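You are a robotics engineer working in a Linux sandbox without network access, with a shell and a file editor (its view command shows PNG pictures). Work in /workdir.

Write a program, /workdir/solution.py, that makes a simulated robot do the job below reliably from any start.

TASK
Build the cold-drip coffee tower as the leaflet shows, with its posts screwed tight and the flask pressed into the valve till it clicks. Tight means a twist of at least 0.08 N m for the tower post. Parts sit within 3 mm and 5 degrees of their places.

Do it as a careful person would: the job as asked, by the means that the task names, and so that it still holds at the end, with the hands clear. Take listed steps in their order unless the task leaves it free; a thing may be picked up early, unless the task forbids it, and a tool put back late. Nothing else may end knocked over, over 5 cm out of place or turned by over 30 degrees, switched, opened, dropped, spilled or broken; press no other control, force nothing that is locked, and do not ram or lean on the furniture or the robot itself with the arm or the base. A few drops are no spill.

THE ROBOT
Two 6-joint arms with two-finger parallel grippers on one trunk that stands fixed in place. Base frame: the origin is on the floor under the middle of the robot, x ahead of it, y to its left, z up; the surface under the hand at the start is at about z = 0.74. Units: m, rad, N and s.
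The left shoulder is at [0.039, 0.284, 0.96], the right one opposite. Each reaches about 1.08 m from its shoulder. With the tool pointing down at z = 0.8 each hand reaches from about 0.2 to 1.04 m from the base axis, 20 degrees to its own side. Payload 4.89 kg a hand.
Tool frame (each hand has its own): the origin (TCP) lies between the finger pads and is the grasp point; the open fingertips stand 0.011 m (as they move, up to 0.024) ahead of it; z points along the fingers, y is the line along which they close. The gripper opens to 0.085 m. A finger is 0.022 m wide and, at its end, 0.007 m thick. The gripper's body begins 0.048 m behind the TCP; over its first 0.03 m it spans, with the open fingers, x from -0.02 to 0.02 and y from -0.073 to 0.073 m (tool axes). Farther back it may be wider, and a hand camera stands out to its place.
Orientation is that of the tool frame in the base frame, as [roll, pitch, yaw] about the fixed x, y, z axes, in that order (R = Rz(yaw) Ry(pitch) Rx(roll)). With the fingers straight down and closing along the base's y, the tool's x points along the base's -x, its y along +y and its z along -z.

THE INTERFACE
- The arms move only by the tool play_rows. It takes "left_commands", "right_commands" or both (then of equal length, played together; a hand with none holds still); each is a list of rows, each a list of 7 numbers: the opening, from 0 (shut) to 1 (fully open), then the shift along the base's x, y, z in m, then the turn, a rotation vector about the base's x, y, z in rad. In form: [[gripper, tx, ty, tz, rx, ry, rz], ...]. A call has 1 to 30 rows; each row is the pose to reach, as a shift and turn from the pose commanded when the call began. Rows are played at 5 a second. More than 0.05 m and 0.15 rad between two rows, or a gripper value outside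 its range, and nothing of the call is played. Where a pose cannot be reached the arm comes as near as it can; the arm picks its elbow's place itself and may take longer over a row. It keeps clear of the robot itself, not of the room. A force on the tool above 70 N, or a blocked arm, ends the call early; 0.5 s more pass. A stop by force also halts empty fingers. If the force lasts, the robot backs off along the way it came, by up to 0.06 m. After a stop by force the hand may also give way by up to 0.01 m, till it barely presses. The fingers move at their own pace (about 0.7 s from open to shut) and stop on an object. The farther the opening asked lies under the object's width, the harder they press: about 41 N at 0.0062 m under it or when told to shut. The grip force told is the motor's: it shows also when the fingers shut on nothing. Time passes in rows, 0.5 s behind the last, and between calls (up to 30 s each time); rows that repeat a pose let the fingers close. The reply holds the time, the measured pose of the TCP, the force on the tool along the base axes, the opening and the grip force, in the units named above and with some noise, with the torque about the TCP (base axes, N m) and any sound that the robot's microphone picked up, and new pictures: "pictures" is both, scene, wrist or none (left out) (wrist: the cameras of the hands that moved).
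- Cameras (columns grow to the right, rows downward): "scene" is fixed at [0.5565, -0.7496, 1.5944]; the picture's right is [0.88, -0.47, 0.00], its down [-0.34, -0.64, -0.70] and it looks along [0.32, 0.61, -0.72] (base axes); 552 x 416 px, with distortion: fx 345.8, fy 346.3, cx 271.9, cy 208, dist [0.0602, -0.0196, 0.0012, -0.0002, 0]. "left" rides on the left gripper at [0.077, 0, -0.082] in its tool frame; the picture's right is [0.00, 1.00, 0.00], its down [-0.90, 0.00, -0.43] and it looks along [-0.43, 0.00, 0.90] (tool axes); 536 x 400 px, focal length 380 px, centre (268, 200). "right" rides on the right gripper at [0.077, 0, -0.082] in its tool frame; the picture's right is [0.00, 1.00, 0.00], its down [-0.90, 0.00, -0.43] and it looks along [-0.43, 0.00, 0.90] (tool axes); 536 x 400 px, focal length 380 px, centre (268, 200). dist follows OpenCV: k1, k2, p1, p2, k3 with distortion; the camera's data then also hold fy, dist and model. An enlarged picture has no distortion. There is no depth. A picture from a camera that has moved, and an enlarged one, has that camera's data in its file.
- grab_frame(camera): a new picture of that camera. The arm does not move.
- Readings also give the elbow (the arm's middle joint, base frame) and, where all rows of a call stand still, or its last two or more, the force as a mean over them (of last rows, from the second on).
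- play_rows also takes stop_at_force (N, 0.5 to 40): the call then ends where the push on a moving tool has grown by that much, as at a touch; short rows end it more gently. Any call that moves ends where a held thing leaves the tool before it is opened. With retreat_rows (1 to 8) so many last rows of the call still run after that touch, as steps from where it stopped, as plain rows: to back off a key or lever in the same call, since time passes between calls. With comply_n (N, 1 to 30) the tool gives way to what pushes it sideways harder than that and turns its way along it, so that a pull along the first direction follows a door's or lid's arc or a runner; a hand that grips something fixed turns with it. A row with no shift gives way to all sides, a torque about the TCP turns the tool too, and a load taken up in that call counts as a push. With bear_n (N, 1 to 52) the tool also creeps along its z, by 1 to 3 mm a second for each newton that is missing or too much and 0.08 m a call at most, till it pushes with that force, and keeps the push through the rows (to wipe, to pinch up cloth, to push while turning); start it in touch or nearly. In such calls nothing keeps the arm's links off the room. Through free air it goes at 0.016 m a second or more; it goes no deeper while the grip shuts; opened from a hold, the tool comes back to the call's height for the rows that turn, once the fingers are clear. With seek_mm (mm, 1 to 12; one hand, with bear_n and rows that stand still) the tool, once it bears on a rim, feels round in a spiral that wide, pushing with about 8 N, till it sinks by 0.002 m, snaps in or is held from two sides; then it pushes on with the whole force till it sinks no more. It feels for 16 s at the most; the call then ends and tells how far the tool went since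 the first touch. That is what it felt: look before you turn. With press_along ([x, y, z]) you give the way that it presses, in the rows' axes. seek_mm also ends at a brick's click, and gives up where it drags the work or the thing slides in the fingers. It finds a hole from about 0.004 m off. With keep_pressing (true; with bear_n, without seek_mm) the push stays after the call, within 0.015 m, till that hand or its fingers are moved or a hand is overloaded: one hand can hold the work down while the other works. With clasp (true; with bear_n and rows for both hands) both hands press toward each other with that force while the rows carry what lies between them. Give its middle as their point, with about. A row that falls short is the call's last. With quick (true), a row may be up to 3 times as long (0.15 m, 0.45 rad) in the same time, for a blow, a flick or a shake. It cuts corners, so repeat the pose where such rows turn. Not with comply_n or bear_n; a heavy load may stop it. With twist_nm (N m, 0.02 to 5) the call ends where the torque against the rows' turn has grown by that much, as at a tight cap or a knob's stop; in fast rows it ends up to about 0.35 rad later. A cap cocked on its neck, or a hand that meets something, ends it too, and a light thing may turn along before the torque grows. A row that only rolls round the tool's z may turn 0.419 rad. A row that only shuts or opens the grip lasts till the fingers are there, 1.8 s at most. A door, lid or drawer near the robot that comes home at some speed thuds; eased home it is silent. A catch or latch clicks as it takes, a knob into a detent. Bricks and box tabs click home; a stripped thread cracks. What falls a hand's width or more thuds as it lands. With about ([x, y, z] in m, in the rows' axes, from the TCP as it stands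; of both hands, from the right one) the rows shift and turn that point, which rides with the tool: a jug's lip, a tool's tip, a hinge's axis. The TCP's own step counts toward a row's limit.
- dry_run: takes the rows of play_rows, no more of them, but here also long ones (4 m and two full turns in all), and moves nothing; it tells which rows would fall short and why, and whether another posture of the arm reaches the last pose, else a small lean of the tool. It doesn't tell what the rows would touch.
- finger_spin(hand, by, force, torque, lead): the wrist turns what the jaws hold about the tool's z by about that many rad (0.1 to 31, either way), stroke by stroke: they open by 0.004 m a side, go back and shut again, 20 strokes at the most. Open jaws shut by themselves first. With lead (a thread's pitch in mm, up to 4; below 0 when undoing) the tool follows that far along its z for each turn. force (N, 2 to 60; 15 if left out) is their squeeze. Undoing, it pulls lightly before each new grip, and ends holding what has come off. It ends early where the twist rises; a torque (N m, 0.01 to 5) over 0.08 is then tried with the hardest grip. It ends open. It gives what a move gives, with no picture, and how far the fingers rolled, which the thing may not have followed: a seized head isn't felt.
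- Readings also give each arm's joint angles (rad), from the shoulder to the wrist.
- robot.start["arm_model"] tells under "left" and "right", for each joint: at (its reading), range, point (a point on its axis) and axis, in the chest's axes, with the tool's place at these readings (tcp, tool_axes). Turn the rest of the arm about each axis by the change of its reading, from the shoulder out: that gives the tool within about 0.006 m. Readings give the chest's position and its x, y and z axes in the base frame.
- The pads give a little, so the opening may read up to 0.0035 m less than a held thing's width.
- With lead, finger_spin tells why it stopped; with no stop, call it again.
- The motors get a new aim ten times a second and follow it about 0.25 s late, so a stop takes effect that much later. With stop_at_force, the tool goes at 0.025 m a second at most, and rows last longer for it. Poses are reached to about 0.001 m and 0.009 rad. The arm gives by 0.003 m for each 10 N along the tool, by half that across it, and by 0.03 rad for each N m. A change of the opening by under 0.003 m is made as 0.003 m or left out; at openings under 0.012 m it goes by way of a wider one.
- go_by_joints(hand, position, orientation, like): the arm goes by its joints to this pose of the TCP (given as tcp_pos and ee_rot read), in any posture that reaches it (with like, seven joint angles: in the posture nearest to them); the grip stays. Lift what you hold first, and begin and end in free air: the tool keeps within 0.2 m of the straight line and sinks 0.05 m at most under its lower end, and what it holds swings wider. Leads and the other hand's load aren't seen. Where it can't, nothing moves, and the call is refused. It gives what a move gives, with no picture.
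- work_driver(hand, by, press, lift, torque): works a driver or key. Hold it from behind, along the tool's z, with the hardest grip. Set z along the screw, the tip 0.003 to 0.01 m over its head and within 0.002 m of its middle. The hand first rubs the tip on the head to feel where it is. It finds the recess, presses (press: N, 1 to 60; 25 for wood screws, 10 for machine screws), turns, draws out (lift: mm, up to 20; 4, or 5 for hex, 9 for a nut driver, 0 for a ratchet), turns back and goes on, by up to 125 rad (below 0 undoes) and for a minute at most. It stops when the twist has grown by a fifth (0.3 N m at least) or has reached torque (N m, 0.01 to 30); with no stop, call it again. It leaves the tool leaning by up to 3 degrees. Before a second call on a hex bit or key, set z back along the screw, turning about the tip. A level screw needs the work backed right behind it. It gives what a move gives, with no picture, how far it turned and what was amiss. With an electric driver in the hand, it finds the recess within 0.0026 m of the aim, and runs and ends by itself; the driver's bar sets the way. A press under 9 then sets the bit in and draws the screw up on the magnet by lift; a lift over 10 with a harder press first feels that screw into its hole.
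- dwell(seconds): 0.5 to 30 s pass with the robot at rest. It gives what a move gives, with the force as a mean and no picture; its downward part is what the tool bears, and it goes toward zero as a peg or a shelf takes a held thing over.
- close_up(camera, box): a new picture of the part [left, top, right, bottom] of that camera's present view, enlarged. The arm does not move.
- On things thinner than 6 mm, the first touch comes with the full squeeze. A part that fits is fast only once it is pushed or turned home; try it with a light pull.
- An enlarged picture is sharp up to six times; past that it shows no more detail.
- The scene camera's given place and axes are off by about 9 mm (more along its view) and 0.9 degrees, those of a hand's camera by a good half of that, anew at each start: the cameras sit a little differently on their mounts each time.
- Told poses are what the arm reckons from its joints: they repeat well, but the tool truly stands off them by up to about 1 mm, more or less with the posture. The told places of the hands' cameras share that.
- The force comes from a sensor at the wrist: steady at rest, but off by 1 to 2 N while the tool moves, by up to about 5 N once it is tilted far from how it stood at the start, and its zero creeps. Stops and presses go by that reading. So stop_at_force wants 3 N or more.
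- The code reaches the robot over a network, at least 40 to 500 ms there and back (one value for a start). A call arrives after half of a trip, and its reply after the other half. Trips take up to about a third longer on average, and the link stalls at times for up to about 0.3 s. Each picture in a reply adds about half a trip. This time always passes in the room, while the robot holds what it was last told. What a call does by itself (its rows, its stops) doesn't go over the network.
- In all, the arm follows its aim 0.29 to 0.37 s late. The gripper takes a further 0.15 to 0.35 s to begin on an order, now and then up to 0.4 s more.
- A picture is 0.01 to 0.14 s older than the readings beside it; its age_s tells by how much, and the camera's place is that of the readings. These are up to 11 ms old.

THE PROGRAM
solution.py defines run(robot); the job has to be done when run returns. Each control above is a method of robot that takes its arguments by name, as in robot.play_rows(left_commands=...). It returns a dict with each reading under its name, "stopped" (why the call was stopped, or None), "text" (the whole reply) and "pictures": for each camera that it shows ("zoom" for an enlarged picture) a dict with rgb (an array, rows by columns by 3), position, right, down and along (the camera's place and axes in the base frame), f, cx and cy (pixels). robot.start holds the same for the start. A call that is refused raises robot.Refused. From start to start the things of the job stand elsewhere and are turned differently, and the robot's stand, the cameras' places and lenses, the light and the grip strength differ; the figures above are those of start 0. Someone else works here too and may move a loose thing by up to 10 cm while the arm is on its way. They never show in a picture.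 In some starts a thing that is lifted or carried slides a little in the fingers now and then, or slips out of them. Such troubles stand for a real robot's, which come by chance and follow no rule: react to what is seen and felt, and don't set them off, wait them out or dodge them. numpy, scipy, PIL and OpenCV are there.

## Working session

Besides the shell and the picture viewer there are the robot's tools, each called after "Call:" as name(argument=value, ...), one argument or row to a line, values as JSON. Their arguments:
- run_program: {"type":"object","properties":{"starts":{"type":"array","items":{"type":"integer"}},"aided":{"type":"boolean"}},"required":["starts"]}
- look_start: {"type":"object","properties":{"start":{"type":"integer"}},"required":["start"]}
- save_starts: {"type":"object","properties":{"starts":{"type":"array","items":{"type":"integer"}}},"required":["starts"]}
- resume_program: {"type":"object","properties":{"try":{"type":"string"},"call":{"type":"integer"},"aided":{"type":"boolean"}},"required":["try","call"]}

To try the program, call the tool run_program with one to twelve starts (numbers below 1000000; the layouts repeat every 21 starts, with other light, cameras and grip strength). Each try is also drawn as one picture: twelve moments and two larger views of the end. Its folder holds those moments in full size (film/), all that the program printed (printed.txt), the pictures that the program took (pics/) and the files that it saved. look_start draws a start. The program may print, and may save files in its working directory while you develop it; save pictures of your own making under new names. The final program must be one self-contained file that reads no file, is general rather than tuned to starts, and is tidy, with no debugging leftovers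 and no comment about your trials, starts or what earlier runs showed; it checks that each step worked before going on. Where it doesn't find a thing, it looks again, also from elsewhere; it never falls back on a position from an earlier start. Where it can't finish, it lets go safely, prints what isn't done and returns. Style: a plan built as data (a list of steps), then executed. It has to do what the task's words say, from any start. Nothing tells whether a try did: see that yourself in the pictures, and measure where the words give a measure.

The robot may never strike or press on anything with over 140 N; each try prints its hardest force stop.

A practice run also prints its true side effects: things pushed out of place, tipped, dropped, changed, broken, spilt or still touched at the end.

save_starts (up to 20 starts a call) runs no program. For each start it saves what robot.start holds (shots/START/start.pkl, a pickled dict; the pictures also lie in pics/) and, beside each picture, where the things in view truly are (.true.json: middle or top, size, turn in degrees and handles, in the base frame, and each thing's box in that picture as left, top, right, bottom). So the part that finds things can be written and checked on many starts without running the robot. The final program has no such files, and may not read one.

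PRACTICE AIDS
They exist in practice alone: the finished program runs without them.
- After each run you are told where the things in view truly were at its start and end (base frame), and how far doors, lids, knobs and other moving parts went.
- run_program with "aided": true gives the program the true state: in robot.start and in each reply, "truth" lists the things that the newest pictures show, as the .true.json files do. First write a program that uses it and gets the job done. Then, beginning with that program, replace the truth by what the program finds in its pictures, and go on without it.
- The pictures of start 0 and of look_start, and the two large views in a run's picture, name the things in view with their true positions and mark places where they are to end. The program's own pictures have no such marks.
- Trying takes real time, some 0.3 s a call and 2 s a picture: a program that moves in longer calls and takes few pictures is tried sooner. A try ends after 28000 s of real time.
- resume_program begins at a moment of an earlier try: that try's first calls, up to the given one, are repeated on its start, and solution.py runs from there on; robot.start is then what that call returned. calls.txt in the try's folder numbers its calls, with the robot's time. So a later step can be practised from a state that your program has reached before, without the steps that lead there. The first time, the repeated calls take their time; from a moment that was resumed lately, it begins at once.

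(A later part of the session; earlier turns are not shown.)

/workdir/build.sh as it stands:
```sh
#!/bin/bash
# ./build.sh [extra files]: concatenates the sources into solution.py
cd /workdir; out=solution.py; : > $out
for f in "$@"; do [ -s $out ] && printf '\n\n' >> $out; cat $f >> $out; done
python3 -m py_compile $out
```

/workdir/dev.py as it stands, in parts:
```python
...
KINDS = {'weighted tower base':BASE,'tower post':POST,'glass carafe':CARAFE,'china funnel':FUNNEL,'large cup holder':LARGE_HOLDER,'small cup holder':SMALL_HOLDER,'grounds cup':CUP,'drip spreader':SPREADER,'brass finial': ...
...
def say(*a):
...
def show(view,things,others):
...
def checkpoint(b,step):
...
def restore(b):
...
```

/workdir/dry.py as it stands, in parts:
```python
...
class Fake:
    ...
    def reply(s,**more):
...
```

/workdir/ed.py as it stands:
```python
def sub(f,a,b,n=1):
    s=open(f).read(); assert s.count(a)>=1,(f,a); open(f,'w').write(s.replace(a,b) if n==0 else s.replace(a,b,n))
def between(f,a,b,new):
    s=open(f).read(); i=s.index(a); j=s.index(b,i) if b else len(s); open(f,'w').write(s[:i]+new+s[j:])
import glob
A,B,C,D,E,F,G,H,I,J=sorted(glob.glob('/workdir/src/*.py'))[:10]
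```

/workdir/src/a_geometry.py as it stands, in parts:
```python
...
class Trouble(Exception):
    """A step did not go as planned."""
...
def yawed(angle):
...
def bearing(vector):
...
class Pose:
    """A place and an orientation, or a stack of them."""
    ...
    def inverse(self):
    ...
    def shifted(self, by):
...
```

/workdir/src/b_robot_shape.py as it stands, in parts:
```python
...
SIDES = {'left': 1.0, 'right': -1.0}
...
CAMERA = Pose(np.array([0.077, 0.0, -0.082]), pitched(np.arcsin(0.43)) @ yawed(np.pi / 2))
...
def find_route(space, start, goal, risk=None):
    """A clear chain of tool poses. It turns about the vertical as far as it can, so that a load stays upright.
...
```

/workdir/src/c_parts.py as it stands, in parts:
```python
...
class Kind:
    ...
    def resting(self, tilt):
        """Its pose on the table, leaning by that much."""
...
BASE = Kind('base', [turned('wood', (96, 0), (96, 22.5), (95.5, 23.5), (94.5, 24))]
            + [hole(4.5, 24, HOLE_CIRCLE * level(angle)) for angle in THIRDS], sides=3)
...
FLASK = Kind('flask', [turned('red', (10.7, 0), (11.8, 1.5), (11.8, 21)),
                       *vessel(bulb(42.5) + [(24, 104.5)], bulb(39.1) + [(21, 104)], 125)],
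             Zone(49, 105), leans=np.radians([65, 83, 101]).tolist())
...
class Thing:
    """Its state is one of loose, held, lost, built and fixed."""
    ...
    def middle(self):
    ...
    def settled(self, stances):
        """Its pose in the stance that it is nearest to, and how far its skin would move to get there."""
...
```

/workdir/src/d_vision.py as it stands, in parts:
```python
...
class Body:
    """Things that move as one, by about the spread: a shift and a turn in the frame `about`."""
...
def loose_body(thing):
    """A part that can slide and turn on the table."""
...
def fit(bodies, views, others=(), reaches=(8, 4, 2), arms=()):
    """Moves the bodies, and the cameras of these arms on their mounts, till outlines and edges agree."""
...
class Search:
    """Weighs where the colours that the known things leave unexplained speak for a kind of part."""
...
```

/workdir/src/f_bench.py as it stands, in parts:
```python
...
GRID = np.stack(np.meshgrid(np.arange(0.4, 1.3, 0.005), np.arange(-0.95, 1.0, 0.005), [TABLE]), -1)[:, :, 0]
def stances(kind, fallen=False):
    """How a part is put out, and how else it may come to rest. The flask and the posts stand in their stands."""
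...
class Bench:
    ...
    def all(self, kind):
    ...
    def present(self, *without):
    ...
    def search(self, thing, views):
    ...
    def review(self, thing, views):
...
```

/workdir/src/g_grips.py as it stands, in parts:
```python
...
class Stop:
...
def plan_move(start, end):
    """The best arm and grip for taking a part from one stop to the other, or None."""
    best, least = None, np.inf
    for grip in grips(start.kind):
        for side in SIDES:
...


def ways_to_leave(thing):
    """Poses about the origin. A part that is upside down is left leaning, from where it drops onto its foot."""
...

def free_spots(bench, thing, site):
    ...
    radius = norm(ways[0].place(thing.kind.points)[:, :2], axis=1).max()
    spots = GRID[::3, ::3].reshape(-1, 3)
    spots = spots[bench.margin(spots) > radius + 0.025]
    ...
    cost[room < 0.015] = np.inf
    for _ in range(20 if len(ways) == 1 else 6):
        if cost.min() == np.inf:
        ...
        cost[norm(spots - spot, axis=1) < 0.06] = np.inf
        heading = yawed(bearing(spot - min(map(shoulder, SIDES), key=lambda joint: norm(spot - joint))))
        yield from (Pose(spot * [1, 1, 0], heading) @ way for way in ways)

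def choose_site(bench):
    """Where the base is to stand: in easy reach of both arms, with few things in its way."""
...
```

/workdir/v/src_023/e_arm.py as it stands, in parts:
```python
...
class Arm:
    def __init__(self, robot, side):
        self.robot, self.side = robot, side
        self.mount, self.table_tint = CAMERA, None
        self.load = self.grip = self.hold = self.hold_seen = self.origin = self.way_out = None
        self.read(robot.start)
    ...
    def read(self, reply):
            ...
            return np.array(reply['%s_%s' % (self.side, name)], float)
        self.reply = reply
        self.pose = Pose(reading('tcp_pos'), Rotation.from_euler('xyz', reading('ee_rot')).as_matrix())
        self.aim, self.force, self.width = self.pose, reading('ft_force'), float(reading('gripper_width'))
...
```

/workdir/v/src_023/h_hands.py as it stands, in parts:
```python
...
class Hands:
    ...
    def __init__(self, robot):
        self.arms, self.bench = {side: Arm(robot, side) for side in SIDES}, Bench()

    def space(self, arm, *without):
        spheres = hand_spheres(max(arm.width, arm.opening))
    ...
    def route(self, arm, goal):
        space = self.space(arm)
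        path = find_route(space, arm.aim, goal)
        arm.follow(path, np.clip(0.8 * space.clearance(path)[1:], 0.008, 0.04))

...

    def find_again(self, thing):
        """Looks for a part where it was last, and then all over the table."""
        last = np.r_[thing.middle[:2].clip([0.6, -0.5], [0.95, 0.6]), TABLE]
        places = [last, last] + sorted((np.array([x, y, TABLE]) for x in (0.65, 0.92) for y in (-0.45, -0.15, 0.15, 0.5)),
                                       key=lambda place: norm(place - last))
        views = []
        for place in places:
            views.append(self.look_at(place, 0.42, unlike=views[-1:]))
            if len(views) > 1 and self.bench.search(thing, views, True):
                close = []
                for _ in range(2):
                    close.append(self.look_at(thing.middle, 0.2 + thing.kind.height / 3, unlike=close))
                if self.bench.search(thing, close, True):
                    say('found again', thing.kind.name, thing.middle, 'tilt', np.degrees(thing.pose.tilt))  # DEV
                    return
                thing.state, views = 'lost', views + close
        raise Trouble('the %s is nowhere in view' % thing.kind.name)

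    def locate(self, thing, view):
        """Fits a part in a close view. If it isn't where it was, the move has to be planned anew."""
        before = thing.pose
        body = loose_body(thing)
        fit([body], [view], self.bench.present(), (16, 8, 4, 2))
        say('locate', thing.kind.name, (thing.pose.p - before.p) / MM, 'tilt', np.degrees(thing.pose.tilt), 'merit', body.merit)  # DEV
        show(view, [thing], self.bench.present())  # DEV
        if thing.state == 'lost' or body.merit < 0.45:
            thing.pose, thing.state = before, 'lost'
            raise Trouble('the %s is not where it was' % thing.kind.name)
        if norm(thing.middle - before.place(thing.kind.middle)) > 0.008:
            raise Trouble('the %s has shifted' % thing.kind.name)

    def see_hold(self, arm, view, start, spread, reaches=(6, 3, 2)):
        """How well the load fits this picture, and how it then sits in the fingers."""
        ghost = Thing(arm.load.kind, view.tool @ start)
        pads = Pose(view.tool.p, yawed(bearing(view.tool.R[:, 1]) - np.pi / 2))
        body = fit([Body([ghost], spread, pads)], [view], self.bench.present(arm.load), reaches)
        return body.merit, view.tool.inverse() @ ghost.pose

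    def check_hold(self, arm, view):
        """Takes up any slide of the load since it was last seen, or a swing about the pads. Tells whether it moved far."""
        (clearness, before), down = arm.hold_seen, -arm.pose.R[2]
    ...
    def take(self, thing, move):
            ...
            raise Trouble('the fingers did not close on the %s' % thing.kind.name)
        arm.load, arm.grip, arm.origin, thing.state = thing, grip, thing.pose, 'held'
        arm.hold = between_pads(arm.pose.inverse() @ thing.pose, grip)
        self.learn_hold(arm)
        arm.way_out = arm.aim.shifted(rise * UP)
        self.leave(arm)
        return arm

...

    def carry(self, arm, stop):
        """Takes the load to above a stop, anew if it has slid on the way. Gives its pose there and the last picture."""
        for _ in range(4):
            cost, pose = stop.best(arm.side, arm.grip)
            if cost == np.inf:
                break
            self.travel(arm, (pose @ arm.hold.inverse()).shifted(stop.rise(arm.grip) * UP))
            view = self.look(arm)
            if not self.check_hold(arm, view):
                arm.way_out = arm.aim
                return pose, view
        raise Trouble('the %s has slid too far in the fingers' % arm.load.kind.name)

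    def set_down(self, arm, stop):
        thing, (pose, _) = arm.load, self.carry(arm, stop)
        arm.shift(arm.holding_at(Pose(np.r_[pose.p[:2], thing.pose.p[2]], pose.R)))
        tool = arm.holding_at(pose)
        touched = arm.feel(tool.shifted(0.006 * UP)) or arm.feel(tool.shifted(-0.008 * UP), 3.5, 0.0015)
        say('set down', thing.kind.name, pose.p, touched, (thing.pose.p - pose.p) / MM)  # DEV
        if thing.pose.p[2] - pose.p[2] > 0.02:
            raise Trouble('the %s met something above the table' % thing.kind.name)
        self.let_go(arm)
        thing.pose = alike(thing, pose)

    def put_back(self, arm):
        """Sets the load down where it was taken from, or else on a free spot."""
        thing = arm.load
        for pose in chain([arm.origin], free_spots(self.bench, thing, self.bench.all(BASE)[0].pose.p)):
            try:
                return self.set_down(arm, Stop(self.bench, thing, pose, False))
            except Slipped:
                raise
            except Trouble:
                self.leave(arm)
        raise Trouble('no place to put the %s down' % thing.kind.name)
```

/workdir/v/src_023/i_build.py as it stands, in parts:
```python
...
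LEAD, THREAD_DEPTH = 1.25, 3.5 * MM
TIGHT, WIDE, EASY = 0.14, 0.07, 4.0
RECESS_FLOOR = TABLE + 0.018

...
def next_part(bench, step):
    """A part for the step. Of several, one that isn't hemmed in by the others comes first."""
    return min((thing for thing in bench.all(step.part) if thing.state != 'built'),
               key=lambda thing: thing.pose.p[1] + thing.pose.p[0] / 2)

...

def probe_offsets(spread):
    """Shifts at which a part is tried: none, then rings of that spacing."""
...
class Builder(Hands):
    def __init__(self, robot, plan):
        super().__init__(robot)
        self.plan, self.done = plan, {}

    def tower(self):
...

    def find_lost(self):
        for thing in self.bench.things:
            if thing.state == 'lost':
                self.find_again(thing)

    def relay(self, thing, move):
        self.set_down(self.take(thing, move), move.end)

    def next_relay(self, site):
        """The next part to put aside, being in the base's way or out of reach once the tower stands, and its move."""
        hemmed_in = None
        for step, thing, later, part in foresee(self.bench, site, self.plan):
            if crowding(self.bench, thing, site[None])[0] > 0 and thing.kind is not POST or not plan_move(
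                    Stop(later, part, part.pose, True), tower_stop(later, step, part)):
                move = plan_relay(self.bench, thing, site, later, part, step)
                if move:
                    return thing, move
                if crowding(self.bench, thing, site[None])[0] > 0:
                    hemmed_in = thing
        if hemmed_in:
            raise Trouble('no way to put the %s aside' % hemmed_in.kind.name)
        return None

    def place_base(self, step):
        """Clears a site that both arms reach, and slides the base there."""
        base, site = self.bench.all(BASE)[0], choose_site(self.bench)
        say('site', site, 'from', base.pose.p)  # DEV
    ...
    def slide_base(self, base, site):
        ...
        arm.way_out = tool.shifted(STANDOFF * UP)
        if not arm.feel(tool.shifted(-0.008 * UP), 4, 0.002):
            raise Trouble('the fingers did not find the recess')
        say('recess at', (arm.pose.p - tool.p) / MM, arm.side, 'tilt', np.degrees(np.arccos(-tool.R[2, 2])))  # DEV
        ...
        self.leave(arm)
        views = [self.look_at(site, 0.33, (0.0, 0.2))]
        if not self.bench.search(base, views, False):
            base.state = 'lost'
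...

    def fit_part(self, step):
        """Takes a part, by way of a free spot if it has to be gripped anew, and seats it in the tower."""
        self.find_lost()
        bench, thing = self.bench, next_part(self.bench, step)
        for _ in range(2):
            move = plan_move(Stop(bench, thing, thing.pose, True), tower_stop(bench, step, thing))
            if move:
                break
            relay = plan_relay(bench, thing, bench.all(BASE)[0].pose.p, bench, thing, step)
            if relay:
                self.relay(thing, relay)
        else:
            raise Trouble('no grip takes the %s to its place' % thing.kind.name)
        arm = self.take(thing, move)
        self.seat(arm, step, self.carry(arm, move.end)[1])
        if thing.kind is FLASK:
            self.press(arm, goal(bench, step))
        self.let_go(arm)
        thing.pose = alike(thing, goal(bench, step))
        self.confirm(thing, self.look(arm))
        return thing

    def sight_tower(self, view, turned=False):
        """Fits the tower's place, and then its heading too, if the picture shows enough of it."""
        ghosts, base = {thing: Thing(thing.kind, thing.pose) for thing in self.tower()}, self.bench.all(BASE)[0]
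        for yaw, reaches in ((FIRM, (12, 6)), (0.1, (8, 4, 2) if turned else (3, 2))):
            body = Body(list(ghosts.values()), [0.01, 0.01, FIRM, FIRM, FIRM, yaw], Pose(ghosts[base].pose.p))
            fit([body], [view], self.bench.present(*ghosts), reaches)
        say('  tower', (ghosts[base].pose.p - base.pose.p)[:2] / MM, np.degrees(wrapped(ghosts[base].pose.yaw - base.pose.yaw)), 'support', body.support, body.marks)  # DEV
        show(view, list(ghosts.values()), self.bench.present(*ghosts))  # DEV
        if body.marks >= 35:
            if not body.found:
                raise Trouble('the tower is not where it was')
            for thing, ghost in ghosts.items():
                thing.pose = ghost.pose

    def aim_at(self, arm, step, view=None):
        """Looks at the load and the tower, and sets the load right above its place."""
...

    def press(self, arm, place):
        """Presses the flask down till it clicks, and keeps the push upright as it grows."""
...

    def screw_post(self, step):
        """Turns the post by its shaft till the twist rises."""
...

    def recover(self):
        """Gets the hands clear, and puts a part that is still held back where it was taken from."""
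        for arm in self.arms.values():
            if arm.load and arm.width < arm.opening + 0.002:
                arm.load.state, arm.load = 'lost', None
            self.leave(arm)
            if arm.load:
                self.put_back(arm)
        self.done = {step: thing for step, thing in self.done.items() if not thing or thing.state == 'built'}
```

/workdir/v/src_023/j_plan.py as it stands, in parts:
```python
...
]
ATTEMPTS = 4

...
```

```bash
cd /workdir; cat > t.py <<'EOF'
exec(open('ed.py').read())
sub(E,"        self.mount, self.table_tint = CAMERA, None\n","        self.mount, self.table_tint, self.sounds = CAMERA, None, ''\n")
sub(E,"        self.reply = reply\n","        self.reply, self.sounds = reply, self.sounds + (reply.get('heard') or '')\n")
between(G,"def ways_to_leave(","    spots = GRID[::3",'''def leaving_tilt(thing):
    """How a part is left on the table. One that is upside down is left leaning, from where it drops onto its foot."""
    return thing.kind.leans[0] if thing.kind.leans else TIPPING if thing.pose.tilt > 2.4 else 0


def free_spots(bench, thing, site, tilt):
    """Poses on the table for a part, clear of the other things and of the base's way to its site, near ones first."""
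    base, rest = bench.all(BASE)[0], thing.kind.resting(tilt)
    rest = rest.shifted(-rest.place(thing.kind.middle) * [1, 1, 0])
    radius = norm(rest.place(thing.kind.points)[:, :2], axis=1).max()
    headings = np.radians([0, 45, -45, 180, 90, -90, 135, -135] if tilt > 0.1 else [0])
''')
sub(G,"for _ in range(20 if len(ways) == 1 else 6):","for _ in range(6 if tilt > 0.1 else 20):")
between(G,"        heading = yawed(bearing(spot - min(","def choose_site",'''        ahead = bearing(spot - min(map(shoulder, SIDES), key=lambda joint: norm(spot - joint)))
        yield from (Pose(spot * [1, 1, 0], yawed(ahead + heading)) @ rest for heading in headings)


''')
# ---- hands
sub(H,"""        self.arms, self.bench = {side: Arm(robot, side) for side in SIDES}, Bench()
""","""        self.arms, self.bench = {side: Arm(robot, side) for side in SIDES}, Bench()
        self.just_found = set()
""")
sub(H,"        path = find_route(space, arm.aim, goal)\n","        path = find_route(space, arm.aim, goal, arm.load and self.bench.risk(min(arm.aim.p[2], goal.p[2])))\n")
between(H,"    def find_again(","    def see_hold",'''    def find_again(self, thing):
        """Looks for a part where it was last, and then all over the table."""
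        last = np.r_[thing.middle[:2].clip([0.6, -0.5], [0.95, 0.6]), TABLE]
        places = [np.array([x, y, TABLE]) for x in (0.65, 0.92) for y in (-0.45, -0.15, 0.15, 0.5)]
        views = []
        for place in [last, last] + sorted(places, key=lambda place: norm(place - last)):
            views.append(self.look_at(place, 0.42, unlike=views[-1:]))
            if len(views) > 1 and self.bench.search(thing, views[-6:]) and self.study(thing, views):
                return
        raise Trouble('the %s is nowhere in view' % thing.kind.name)

    def study(self, thing, views):
        """Adds close views of a part from three sides, and tells whether they bear out how it seems to lie."""
        for _ in range(2):
            seeming, close = Thing(thing.kind, thing.pose), []
            for share, tilts in ((0.5, (0.3, 0.6, 0.8)), (1.5, (0.3, 0.6, 0.8)), (1, (0.0, 0.3, 0.6))):
                point = seeming.pose.place(share * thing.kind.middle)
                close.append(self.look_at(point, 0.2 + thing.kind.height / 3, tilts, close))
            views += close
            thing.state = 'lost'
            if not self.bench.search(thing, close):
                return False
            say('found again', thing.kind.name, thing.middle, 'tilt', np.degrees(thing.pose.tilt), 'moved', norm(thing.middle - seeming.middle) / MM)  # DEV
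            verify(self, thing, close)  # DEV
            if norm(thing.middle - seeming.middle) < 0.03:
                break
        self.bench.review(thing, close)
        self.just_found.add(thing)
        return True

    def locate(self, thing, view):
        """Fits a part in a close view. If it isn't where it was, the move has to be planned anew."""
        near, far = Thing(thing.kind, thing.pose), Thing(thing.kind, thing.pose)
        merits = [fit([loose_body(ghost)], [view], self.bench.present(thing), reaches).merit
                  for ghost, reaches in ((near, (4, 2)), (far, (16, 8, 4, 2)))]
        ghost = far if merits[1] > merits[0] + 0.05 else near
        say('locate', thing.kind.name, (ghost.pose.p - thing.pose.p) / MM, 'tilt', np.degrees(thing.pose.tilt), *merits, 'merit', max(merits))  # DEV
        show(view, [ghost], self.bench.present(thing))  # DEV
        if thing.state == 'lost' or max(merits) < 0.45 and thing not in self.just_found:
            thing.state = 'lost'
            raise Trouble('the %s is not where it was' % thing.kind.name)
        if max(merits) >= 0.45:
            shift, thing.pose = norm(ghost.middle - thing.middle), ghost.pose
            if shift > 0.008:
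                raise Trouble('the %s has shifted' % thing.kind.name)

''')
sub(H,"""        arm.load, arm.grip, arm.origin, thing.state = thing, grip, thing.pose, 'held'
""","""        arm.load, arm.grip, arm.origin, arm.sounds, thing.state = thing, grip, thing.pose, '', 'held'
""")
sub(H,"        arm.way_out = arm.aim.shifted(rise * UP)\n        self.leave(arm)\n        return arm","        arm.way_out = arm.aim.shifted(move.start.lift(grip) * UP)\n        self.leave(arm)\n        return arm")
between(H,"    def carry(",None,'''    def carry(self, arm, stop):
        """Takes the load to above a stop, anew if it has slid on the way. Gives its pose there and the last picture."""
        for _ in range(4):
            cost, pose = stop.best(arm.side, arm.grip)
            if cost == np.inf:
                break
            tool = pose @ arm.hold.inverse()
            self.travel(arm, tool.shifted(stop.lift(arm.grip) * UP))
            view = self.look(arm)
            if not self.check_hold(arm, view):
                arm.way_out = tool.shifted(stop.rise(arm.grip) * UP)
                return pose, view
        raise Trouble('the %s has slid too far in the fingers' % arm.load.kind.name)

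    def set_down(self, arm, stop):
        """Feels the load down onto the table. If it can't stay as it is left, it has to be looked for."""
        thing, (pose, _) = arm.load, self.carry(arm, stop)
        arm.shift(arm.holding_at(Pose(np.r_[pose.p[:2], thing.pose.p[2]], pose.R)))
        tool = arm.holding_at(pose)
        if not arm.feel(tool.shifted(0.006 * UP)):
            arm.feel(tool.shifted(-0.008 * UP), 3.5, 0.0015)
        say('set down', thing.kind.name, pose.p, np.degrees(pose.tilt), (thing.pose.p - pose.p) / MM)  # DEV
        if thing.pose.p[2] - pose.p[2] > 0.02:
            raise Trouble('the %s met something above the table' % thing.kind.name)
        self.let_go(arm)
        thing.pose = alike(thing, pose)
        if thing.settled(stances(thing.kind, True))[1] > 0.002:
            thing.state = 'lost'

    def put_back(self, arm):
        """Sets the load down where it was taken from, or else on a free spot."""
        thing, site = arm.load, self.bench.all(BASE)[0].pose.p
        spots = (free_spots(self.bench, thing, site, tilt) for tilt in (leaving_tilt(thing), thing.pose.tilt))
        for pose in chain([arm.origin], *spots):
            try:
                return self.set_down(arm, Stop(self.bench, thing, pose, False))
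            except Slipped:
                raise
            except Trouble:
                self.leave(arm)
        raise Trouble('no place to put the %s down' % thing.kind.name)

''')
# ---- builder
sub(I,"TIGHT, WIDE, EASY = 0.14, 0.07, 4.0\n","TIGHT, WIDE, EASY, HARDEST_PRESS = 0.14, 0.07, 4.0, 58\n")
sub(I,'''    """A part for the step. Of several, one that isn't hemmed in by the others comes first."""''','''    """A part for the step. Of several, one that has fallen comes first, then one that the others don't hem in."""''')
sub(I,"key=lambda thing: thing.pose.p[1] + thing.pose.p[0] / 2)","key=lambda thing: (thing.pose.tilt < 0.2, thing.pose.p[1] + thing.pose.p[0] / 2))")
between(I,"    best, least = None, np.inf\n    for count, pose in enumerate(free_spots(","def probe_offsets",'''    best, least, tilt = None, np.inf, leaving_tilt(thing)
    for count, pose in enumerate(free_spots(bench, thing, site, tilt) if plan_move(start, start) else ()):
        rest = Pose(np.r_[pose.place(thing.kind.middle)[:2], TABLE]) if tilt == TIPPING else pose
        onward = plan_move(Stop(later, part, rest, True), end)
        move = onward and plan_move(start, Stop(bench, thing, pose, False))
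        if move and move.cost + onward.cost < least:
            best, least = move, move.cost + onward.cost
        if least < EASY + 0.3 * count:
            break
    return best


''')
sub(I,"        self.plan, self.done = plan, {}\n","        self.plan, self.done, self.tower_in_doubt, self.clicked = plan, {}, False, False\n")
between(I,"    def find_lost(","    def relay(",'''    def find_lost(self):
        if self.tower_in_doubt:
            self.find_tower()
        for _ in self.bench.things:
            for thing in [thing for thing in self.bench.things if thing.state == 'lost'][:1]:
                self.find_again(thing)

    def find_tower(self):
        """Finds the base again, with all that is built on it. While it is bare, its site is chosen anew."""
        tower, base, views = self.tower(), self.bench.all(BASE)[0], []
        for _ in range(3):
            views.append(self.look_at(base.middle, 0.55, (0.0, 0.2, 0.4), views))
        found = Search(BASE, views, self.bench.present(*tower)).best(stances(BASE), self.bench.is_possible)
        if not found:
            raise Trouble('the tower is nowhere in view')
        change = alike(base, found.pose) @ base.pose.inverse()
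        shift = norm(found.pose.p - base.pose.p)
        for thing in tower:
            thing.pose = change @ thing.pose
        self.tower_in_doubt = False
        self.just_found.add(base)
        if tower == [base] and shift > 0.01:
            base.state = 'loose'
            raise Trouble('the base has been moved')

''')
sub(I,"""        if not arm.feel(tool.shifted(-0.008 * UP), 4, 0.002):
            raise""","""        if not arm.feel(tool.shifted(-0.008 * UP), 4, 0.002) or arm.pose.p[2] > tool.p[2] + 0.004:
            base.state = 'lost'
            raise""")
sub(I,"""        views = [self.look_at(site, 0.33, (0.0, 0.2))]
        if not self.bench.search(base, views, False):""","""        if not self.bench.search(base, [self.look_at(site, 0.33, (0.0, 0.2))]):""")
between(I,"    def fit_part(","    def sight_tower",'''    def fit_part(self, step):
        """Seats a part in the tower, unless it has slipped right into its place."""
        for thing in self.bench.all(step.part):
            if thing.state == 'lost' and norm((thing.pose.p - goal(self.bench, step).p)[:2]) < 0.04:
                if self.confirm(thing, step, []):
                    return thing
        arm = self.fetch(step)
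        thing = arm.load
        self.seat(arm, step, self.carry(arm, tower_stop(self.bench, step, thing))[1])
        if thing.kind is FLASK:
            self.press(arm)
        arm.nudge(0.0007 * UP)
        self.let_go(arm)
        if not self.confirm(thing, step, [self.look(arm)]):
            raise Trouble('the %s did not stay in its place' % thing.kind.name)
        return thing

    def fetch(self, step):
        """Takes the step's part in a grip that suits its place, by way of free spots if it has to be gripped anew."""
        bench = self.bench
        for _ in range(4):
            self.find_lost()
            thing = next_part(bench, step)
            move = plan_move(Stop(bench, thing, thing.pose, True), tower_stop(bench, step, thing))
            if move:
                return self.take(thing, move)
            relay = plan_relay(bench, thing, bench.all(BASE)[0].pose.p, bench, thing, step)
            if not relay:
                break
            self.relay(thing, relay)
        thing.state = 'lost'
        raise Trouble('no grip takes the %s to its place' % thing.kind.name)

''')
between(I,"        if body.marks >= 35:","    def aim_at",'''        if body.marks >= 35 and body.found:
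            for thing, ghost in ghosts.items():
                thing.pose = ghost.pose
        elif body.marks >= 35 and base not in self.just_found:
            self.tower_in_doubt = True
            raise Trouble('the tower is not where it was')

''')
between(I,"    def press(","    def screw_post",'''    def press(self, arm):
        """Presses the flask down till it clicks, and on till it is home. The push is kept upright as it grows."""
        free, enough = arm.force * [1, 1, 0], HARDEST_PRESS
        for _ in range(45):
            if not self.clicked and ('snap' in arm.sounds or 'click' in arm.sounds):
                self.clicked, enough = True, min(HARDEST_PRESS + 4, max(arm.force[2], 10) + 8)
            if arm.force[2] > enough:
                break
            arm.nudge(-0.0013 * UP + 0.0001 * (arm.force - free) * [1, 1, 0])
            say('  press', arm.load.pose.p, arm.force, arm.width / MM, arm.reply.get('heard'))  # DEV
        arm.shift(arm.aim.shifted(GIVE * max(arm.force[2], 0) * UP))
        if not self.clicked:
            raise Trouble('the flask did not click')

    def confirm(self, thing, step, views):
        """Tells whether a part is in its place, from the side too if the given view doesn't show that."""
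        thing.state = 'loose'
        for count in range(4):
            if count == len(views):
                point = goal(self.bench, step).place(thing.kind.middle)
                views.append(self.look_at(point, 0.3, (0.6, 0.9) if count % 2 else (0.4, 0.7), views))
                self.sight_tower(views[-1])
            thing.pose = alike(thing, goal(self.bench, step))
            ghost = Thing(thing.kind, thing.pose)
            body = fit([Body([ghost], STANDING, Pose(thing.pose.p))], views[-1:], self.bench.present(thing), (5, 3, 2))
            say('confirm', thing.kind.name, (ghost.pose.p - thing.pose.p) / MM, 'merit', body.merit, body.support, body.marks)  # DEV
            show(views[-1], [ghost], self.bench.present(thing))  # DEV
            if body.merit > 0.4 and norm(ghost.pose.p - thing.pose.p) < 0.004:
                thing.state = 'built' if thing.kind is not FLASK or self.clicked else 'loose'
                return thing.state == 'built'
        thing.state = 'lost'
        return False

''')
between(I,"    def recover(",None,'''    def recover(self):
        """Gets the hands clear, and puts a part that is still held back where it was taken from."""
        self.done = {step: thing for step, thing in self.done.items() if not thing or thing.state == 'built'}
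        for arm in list(self.arms.values()) * 2:
            if arm.load and arm.width < arm.opening + 0.002:
                arm.load.state, arm.load = 'lost', None
            try:
                self.leave(arm)
                if arm.load:
                    self.put_back(arm)
            except Trouble as trouble:
                print('while getting clear:', trouble)
''')
between(J,"ATTEMPTS = 4",None,'''ATTEMPTS = 7


def run(robot):
    builder, attempts = Builder(robot, PLAN), dict.fromkeys(PLAN, 0)
    restore(builder)  # DEV
    while len(builder.done) < len(PLAN) and not any(arm.load for arm in builder.arms.values()):
        step = next(step for step in PLAN if step not in builder.done)
        if attempts[step] == ATTEMPTS:
            break
        attempts[step] += 1
        checkpoint(builder, step)  # DEV
        try:
            builder.done[step] = step.action(builder, step)
            builder.just_found.clear()
        except Trouble as trouble:
            print('%s: %s' % (step.words, trouble))
            say('TROUBLE', trouble)  # DEV
            builder.recover()
    for step in PLAN:
        if step not in builder.done:
            print('not done:', step.words)
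            break  # DEV
''')
EOF
python3 t.py; cat >> dev.py <<'EOF'
def verify(b,thing,views):
    tr=[x for x in views[-1].arm.reply.get('truth') or [] if KINDS.get(x['name']) is thing.kind]
    if tr: x=min(tr,key=lambda x:norm(x['centre']-thing.middle)); say('    true-est',(x['centre']-thing.middle)/MM,'true tilt',x['tilt'])
    show(views[-1],[thing],b.bench.present(thing))
EOF
grep -n "confirm" src/*.py | head
```

```text
src/i_build.py:231:                if self.confirm(thing, step, []):
src/i_build.py:240:        if not self.confirm(thing, step, [self.look(arm)]):
src/i_build.py:362:    def confirm(self, thing, step, views):
src/i_build.py:373:            say('confirm', thing.kind.name, (ghost.pose.p - thing.pose.p) / MM, 'merit', body.merit, body.support, body.marks)  # DEV
```

```bash
cd /workdir; ls; wc -l src/*; cat mk.sh
```

```text
__pycache__
base_lib.py
build.sh
col.py
dev.py
dry.py
ds.py
ed.py
exp1.py
exp2.py
exp3.py
exp4.py
find_test.py
fixL0.npy
k.py
kin.py
leaf_test.py
lib.py
mk.sh
mont.py
pics
plan_test.py
prof.py
runs
shots
solution.py
src
start0
stats.py
survey_test.py
t.py
tools_list.py
v
vis0.py
   104 src/a_geometry.py
   210 src/b_robot_shape.py
   173 src/c_parts.py
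   362 src/d_vision.py
   101 src/e_arm.py
   141 src/f_bench.py
   160 src/g_grips.py
   265 src/h_hands.py
   420 src/i_build.py
    49 src/j_plan.py
  1985 total
#!/bin/bash
# ./mk.sh [state.pkl] : dev build (with optional resume state).  ./mk.sh final : tidy build
cd /workdir
if [ "$1" = final ]; then ./build.sh src/*.py; sed -i '/# DEV$/d' solution.py; python3 -m py_compile solution.py; exit; fi
: > v/resume.py
[ -n "$1" ] && python3 -c "import base64,sys;print('RESUME=%r'%base64.b64encode(open('$1','rb').read()).decode())" > v/resume.py
[ -f tweak.py ] && cat tweak.py >> v/resume.py
./build.sh src/*.py dev.py v/resume.py
```

```bash
cd /workdir; cat src/a_geometry.py src/b_robot_shape.py
```

```text
"""Builds the cold-drip coffee tower of the leaflet with two arms and their hand cameras."""
import heapq
from dataclasses import dataclass, field, replace
from functools import cache, cached_property
from itertools import chain, islice

import cv2
import numpy as np
from scipy.ndimage import gaussian_filter1d, map_coordinates
from scipy.optimize import least_squares
from scipy.spatial.transform import Rotation, Slerp

# ---------------------------------------------------------------- frames

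MM = 0.001
TABLE = 0.74
UP = np.array([0.0, 0.0, 1.0])
FINGERS_DOWN = np.diag([-1.0, 1.0, -1.0])
norm = np.linalg.norm


class Trouble(Exception):
    """A step did not go as planned."""


def turn(vector):
    return Rotation.from_rotvec(vector).as_matrix()


def turn_of(matrix):
    return Rotation.from_matrix(matrix).as_rotvec()


def yawed(angle):
    return turn(np.multiply.outer(angle, UP))


def pitched(angle):
    return turn(np.multiply.outer(angle, [0.0, -1.0, 0.0]))


def level(angle):
    return np.array([np.cos(angle), np.sin(angle), 0.0])


def bearing(vector):
    return np.arctan2(vector[1], vector[0])


def wrapped(angle, period=2 * np.pi):
    return (angle + period / 2) % period - period / 2


def swing(start, end):
    """The smallest rotation that takes one unit vector to another."""
    axis = np.cross(start, end)
    if norm(axis) < 1e-9:
        return np.eye(3) if start @ end > 0 else turn([np.pi, 0, 0])
    return turn(axis / norm(axis) * np.arctan2(norm(axis), start @ end))


@dataclass
class Pose:
    """A place and an orientation, or a stack of them."""
    p: np.ndarray
    R: np.ndarray = field(default_factory=lambda: np.eye(3))

    def __matmul__(self, other):
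        return Pose(self.p + np.einsum('...ij,...j->...i', self.R, other.p), self.R @ other.R)

    def __getitem__(self, index):
        return Pose(self.p[index], self.R[index])

    def inverse(self):
        back = np.swapaxes(self.R, -1, -2)
        return Pose(-np.einsum('...ij,...j->...i', back, self.p), back)

    def shifted(self, by):
        return Pose(self.p + by, self.R)

    def spun(self, angles):
        """Turned about its own z."""
        return self @ Pose(np.zeros(np.shape(angles) + (3,)), yawed(angles))

    def place(self, points):
        return np.asarray(points) @ np.swapaxes(self.R, -1, -2) + (self.p if self.p.ndim == 1 else self.p[:, None])

    @property
    def axis(self):
        return self.R[..., 2]

    @property
    def yaw(self):
        return bearing(self.R[:, 0])

    @property
    def tilt(self):
        return np.arccos(np.clip(self.R[2, 2], -1, 1))


def stacked(poses):
    return Pose(np.array([pose.p for pose in poses]), np.array([pose.R for pose in poses]))


# ---------------------------------------------------------------- the robot's shape and reach

SIDES = {'left': 1.0, 'right': -1.0}
SHOULDER = np.array([0.06, -0.42, 0.96])
UPPER_ARM, FOREARM, WRIST_ASIDE, WRIST_LINK, TOOL_LENGTH = 0.425, 0.392, 0.134, 0.100, 0.242
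JOINT_LOW = np.array([-2.5, -1.2, 0.30, -0.9, 0.50, -2.88])
JOINT_HIGH = np.array([2.5, 1.8, 2.62, 4.6, 2.64, 2.88])
FULL_OPENING = 0.085
CAMERA = Pose(np.array([0.077, 0.0, -0.082]), pitched(np.arcsin(0.43)) @ yawed(np.pi / 2))
LINK_RADII = np.array([0.045] * 4 + [0.041] * 8)


def shoulder(side):
    return SHOULDER * [1, -SIDES[side], 1]


def posture(side, tools):
    """Joint angles (nan where out of reach) and the middles of the spheres that make up the links."""
    mirror = np.array([1.0, -SIDES[side], 1.0])
    R = tools.R * np.outer(mirror, mirror)
    z = R[:, :, 2]
    wrist = tools.p * mirror - TOOL_LENGTH * z - SHOULDER
    with np.errstate(invalid='ignore'):
        pan = np.arctan2(wrist[:, 1], wrist[:, 0]) - np.arcsin(WRIST_ASIDE / np.hypot(wrist[:, 0], wrist[:, 1]))
        ahead = np.stack([np.cos(pan), np.sin(pan), 0 * pan], 1)
        aside = np.cross(UP, ahead)
        pitch = np.arctan2((z * ahead).sum(1), -z[:, 2])
        link = np.cos(pitch)[:, None] * ahead + np.sin(pitch)[:, None] * UP
        knuckle = wrist - WRIST_LINK * link
        out, high = (knuckle * ahead).sum(1), knuckle[:, 2]
        bend = np.arccos((out ** 2 + high ** 2 - UPPER_ARM ** 2 - FOREARM ** 2) / (2 * UPPER_ARM * FOREARM))
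        lean = np.arctan2(out, high) - np.arctan2(FOREARM * np.sin(bend), UPPER_ARM + FOREARM * np.cos(bend))
        joints = np.stack([pan, lean, bend, lean + bend + pitch, np.arccos(np.clip((z * aside).sum(1), -1, 1)),
                           np.arctan2((link * R[:, :, 1]).sum(1), -(link * R[:, :, 0]).sum(1))], 1)
    elbow = UPPER_ARM * (np.sin(lean)[:, None] * ahead + np.cos(lean)[:, None] * UP) + 0.007 * aside
    end = knuckle - 0.127 * aside
    middles = [end + share * (elbow - end) for share in (0.12, 0.26, 0.42, 0.6)]
    middles += [end + offset * aside for offset in (-0.025, 0.02, 0.07)]
    middles += [knuckle + offset * link for offset in (-0.025, 0.015, 0.055)] + [wrist, wrist - 0.025 * z]
    return joints, (np.stack(middles, 1) + SHOULDER) * mirror


def joint_slack(joints):
    return np.nan_to_num(np.minimum(joints - JOINT_LOW, JOINT_HIGH - joints).min(1), nan=-1.0)


def fingertip(opening):
    """How far the fingertips stand ahead of the tool's origin."""
    return np.sqrt(0.05715 ** 2 - (opening / 2 - 0.0057) ** 2) - 0.0327


def hand_spheres(opening, closing=0.0):
    """Rows of x, y, z and radius in the tool's frame, with the fingers as long as they get in closing by so much."""
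    half, tip = opening / 2 / MM, fingertip(opening - closing) / MM
    spheres = [(0, 0, z, 39) for z in (-135, -160, -190, -215)]
    spheres += [(0, y, z, 18) for y, z in ((0, -66), (-24, -88), (24, -88))]
    spheres += [(28 * np.cos(a), 28 * np.sin(a), -114, 10) for a in np.arange(0.4, 6.3, 0.785)]
    spheres += [(-46, y, z, 10) for y in (-10, 10) for z in (-92, -115)]
    spheres += [(80, 0, -103, 20), (55, 0, -116, 8)]
    for sign in (-1, 1):
        spheres += [(x, sign * (half + 3.5), tip - 3.5, 3.8) for x in (-7.5, 7.5)]
        spheres += [(x, sign * (half + 7), tip - back, 7) for x in (-4, 4) for back in (14, 30)]
        spheres += [(x, sign * (half + 10), tip - 46, 9) for x in (-8, 8)]
        low, high = np.array([half + 28, tip - 52]), np.array([58 + half / 7, -68 - half / 2.2])
        for y, z in (low, (low + high) / 2, high):
            spheres += [(x, sign * y, z, 8) for x in (-7, 7)]
    return np.array(spheres, float) * MM


def depth_outside(points, drums):
    """Distance of points from the nearest of some cylinders (rows of middle, axis, radius and half length)."""
    if not len(drums):
        return np.ones(points.shape[:-1])
    flat = points.reshape(-1, 3)
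    middles, axes = drums[:, :3], drums[:, 3:6]
    along = flat @ axes.T - (middles * axes).sum(1)
    squared = (flat ** 2).sum(1)[:, None] - 2 * flat @ middles.T + (middles ** 2).sum(1)
    out = np.sqrt(np.maximum(squared - along ** 2, 0)) - drums[:, 6]
    over = np.abs(along) - drums[:, 7]
    depth = np.where((out > 0) & (over > 0), np.hypot(out, over), np.maximum(out, over))
    return depth.min(1).reshape(points.shape[:-1])


@dataclass
class Space:
    """What an arm has to keep clear of, and the spheres that ride with its tool."""
    side: str
    drums: np.ndarray
    spheres: np.ndarray

    def clearance(self, tools, table=True):
        """The smallest gap at each of the poses; -1 where the arm can't take the pose."""
        joints, links = posture(self.side, tools)
        gaps = np.full(len(joints), -1.0)
        radii = np.r_[self.spheres[:, 3], LINK_RADII]
        usable = np.flatnonzero(joint_slack(joints) > 0)
        for part in np.array_split(usable, len(usable) // 100 + 1):
            hand = tools[part].place(self.spheres[:, :3])
            points = np.concatenate([hand, links[part]], 1)
            depth = depth_outside(points, self.drums)
            if table:
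                depth = np.minimum(depth, points[..., 2] - TABLE)
            own = norm(hand[:, :, None] - links[part, None, :5], axis=-1) - self.spheres[:, 3:] - LINK_RADII[:5]
            gaps[part] = np.minimum((depth - radii).min(1), own.min((1, 2), initial=1.0))
        return gaps


# ---------------------------------------------------------------- routes

ROOMY = 0.025


def straight(start, end, step=0.01):
    count = int(max(norm(end.p - start.p) / step, norm(turn_of(end.R @ start.R.T)) / 0.1)) + 2
    share = np.linspace(0, 1, count)[:, None]
    return Pose(start.p + share * (end.p - start.p), turn(share * turn_of(end.R @ start.R.T)) @ start.R)


def find_route(space, start, goal, risk=None):
    """A clear chain of tool poses. It turns about the vertical as far as it can, so that a load stays upright.

    The risk, if given, tells how much each place counts for a metre of the way.
    """
    change = goal.R @ start.R.T
    lean = turn_of(swing(change.T @ UP, UP))
    twist = turn_of(change @ turn(lean).T)[2]
    ends = stacked([start, goal])
    joints = posture(space.side, ends)[0]
    wanted = SIDES[space.side] * np.nan_to_num(np.diff(joints[:, 5] - joints[:, 0])[0])
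    twists = sorted(twist + 2 * np.pi * np.arange(-1, 2), key=lambda angle: abs(angle - wanted))
    for twist in twists[:1 + (norm(lean) > 1)]:
        route = Roadmap(space, ends, twist, lean).route(risk)
        if route:
            return route
    raise Trouble('no clear way for the %s arm' % space.side)


class Roadmap:
    """Ways between two tool poses. A state is the tool's place and the share of the turn that is done."""

    def __init__(self, space, ends, twist, lean):
        self.space, self.ends, self.twist, self.lean = space, ends, twist, lean
        self.scale = np.array([1, 1, 1, 0.08 * (abs(twist) + norm(lean))])
        self.end_gaps, self.room = space.clearance(ends), ROOMY

    def poses(self, states):
        return Pose(states[:, :3], yawed(states[:, 3] * self.twist) @ turn(states[:, 3:] * self.lean) @ self.ends.R[0])

    def is_clear(self, states):
        need = np.full(len(states), self.room)
        for end, gap in zip(self.ends.p, self.end_gaps):
            need = np.minimum(need, max(gap - 0.002, -0.004) + 0.2 * norm(states[:, :3] - end, axis=1))
        return self.space.clearance(self.poses(states)) >= need

    def between(self, a, b):
        count = int(max(norm(b[:3] - a[:3]) / 0.012, abs(b[3] - a[3]) * self.scale[3] / 0.008)) + 1
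        return np.linspace(a, b, count + 1)[1:]

    def is_open(self, a, b):
        return self.is_clear(self.between(a, b)).all()

    def waypoints(self, spread, random):
        """States above the two ends and the line between them, and all around."""
        low, high = self.ends.p.min(0), self.ends.p.max(0)
        line = [[*place[:2], low[2] + rise, share] for place in np.linspace(*self.ends.p, 6) for share in (0, 0.5, 1)
                for rise in (0, 0.04, 0.1, 0.2, high[2] - low[2] + 0.03, high[2] - low[2] + 0.15)]
        cloud = random.uniform([*(low - spread), -0.2], [*(high + spread), 1.2], (250, 4))
        cloud[:, 2:] = cloud[:, 2:].clip([low[2], 0], [np.inf, 1])
        states = np.vstack([line, cloud[(cloud[:, 0] > 0.42) & (cloud[:, 0] < max(0.95, high[0]))]])
        return states[self.is_clear(states)][:200]

    def route(self, risk):
        ends, random = np.c_[self.ends.p, [0, 1]], np.random.default_rng(0)
        if not risk and self.is_open(*ends):
            return self.poses(np.vstack([ends[0], self.between(*ends)]))
        for spread, self.room in ((0.08, ROOMY), (0.2, ROOMY), (0.1, 0.012), (0.3, 0.007)):
            nodes = np.vstack([ends, self.waypoints(spread, random)])
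            weights = risk(nodes[:, :3]) if risk else np.ones(len(nodes))
            costs = norm((nodes[:, None] - nodes) * self.scale, axis=-1) * (weights[:, None] + weights) / 2 + 0.02
            way = cheapest_chain(costs, lambda i, j: self.is_open(nodes[i], nodes[j]))
            if way:
                return self.poses(np.vstack([ends[0]] + [self.between(*nodes[[i, j]]) for i, j in zip(way, way[1:])]))
        return None


def cheapest_chain(costs, is_open, budget=600):
    """A* from node 0 to node 1 over all links, which are only checked when they are needed."""
    to_go = costs[:, 1] * (np.arange(len(costs)) != 1)
    for _ in range(3):
        to_go = (costs + to_go).min(1).clip(None, to_go)
    queue, came_from = [(0.0, 0.0, 0, None)], {}
    while queue and budget:
        _, so_far, node, before = heapq.heappop(queue)
        if node in came_from:
            continue
        if before is not None:
            budget -= 1
            if not is_open(before, node):
                continue
        came_from[node] = before
        if node == 1:
            way = [1]
            while way[0]:
                way.insert(0, came_from[way[0]])
            return way
        for other in set(range(len(costs))) - set(came_from):
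            total = so_far + costs[node, other]
            heapq.heappush(queue, (total + 1.2 * to_go[other], total, other, node))
    return None
```

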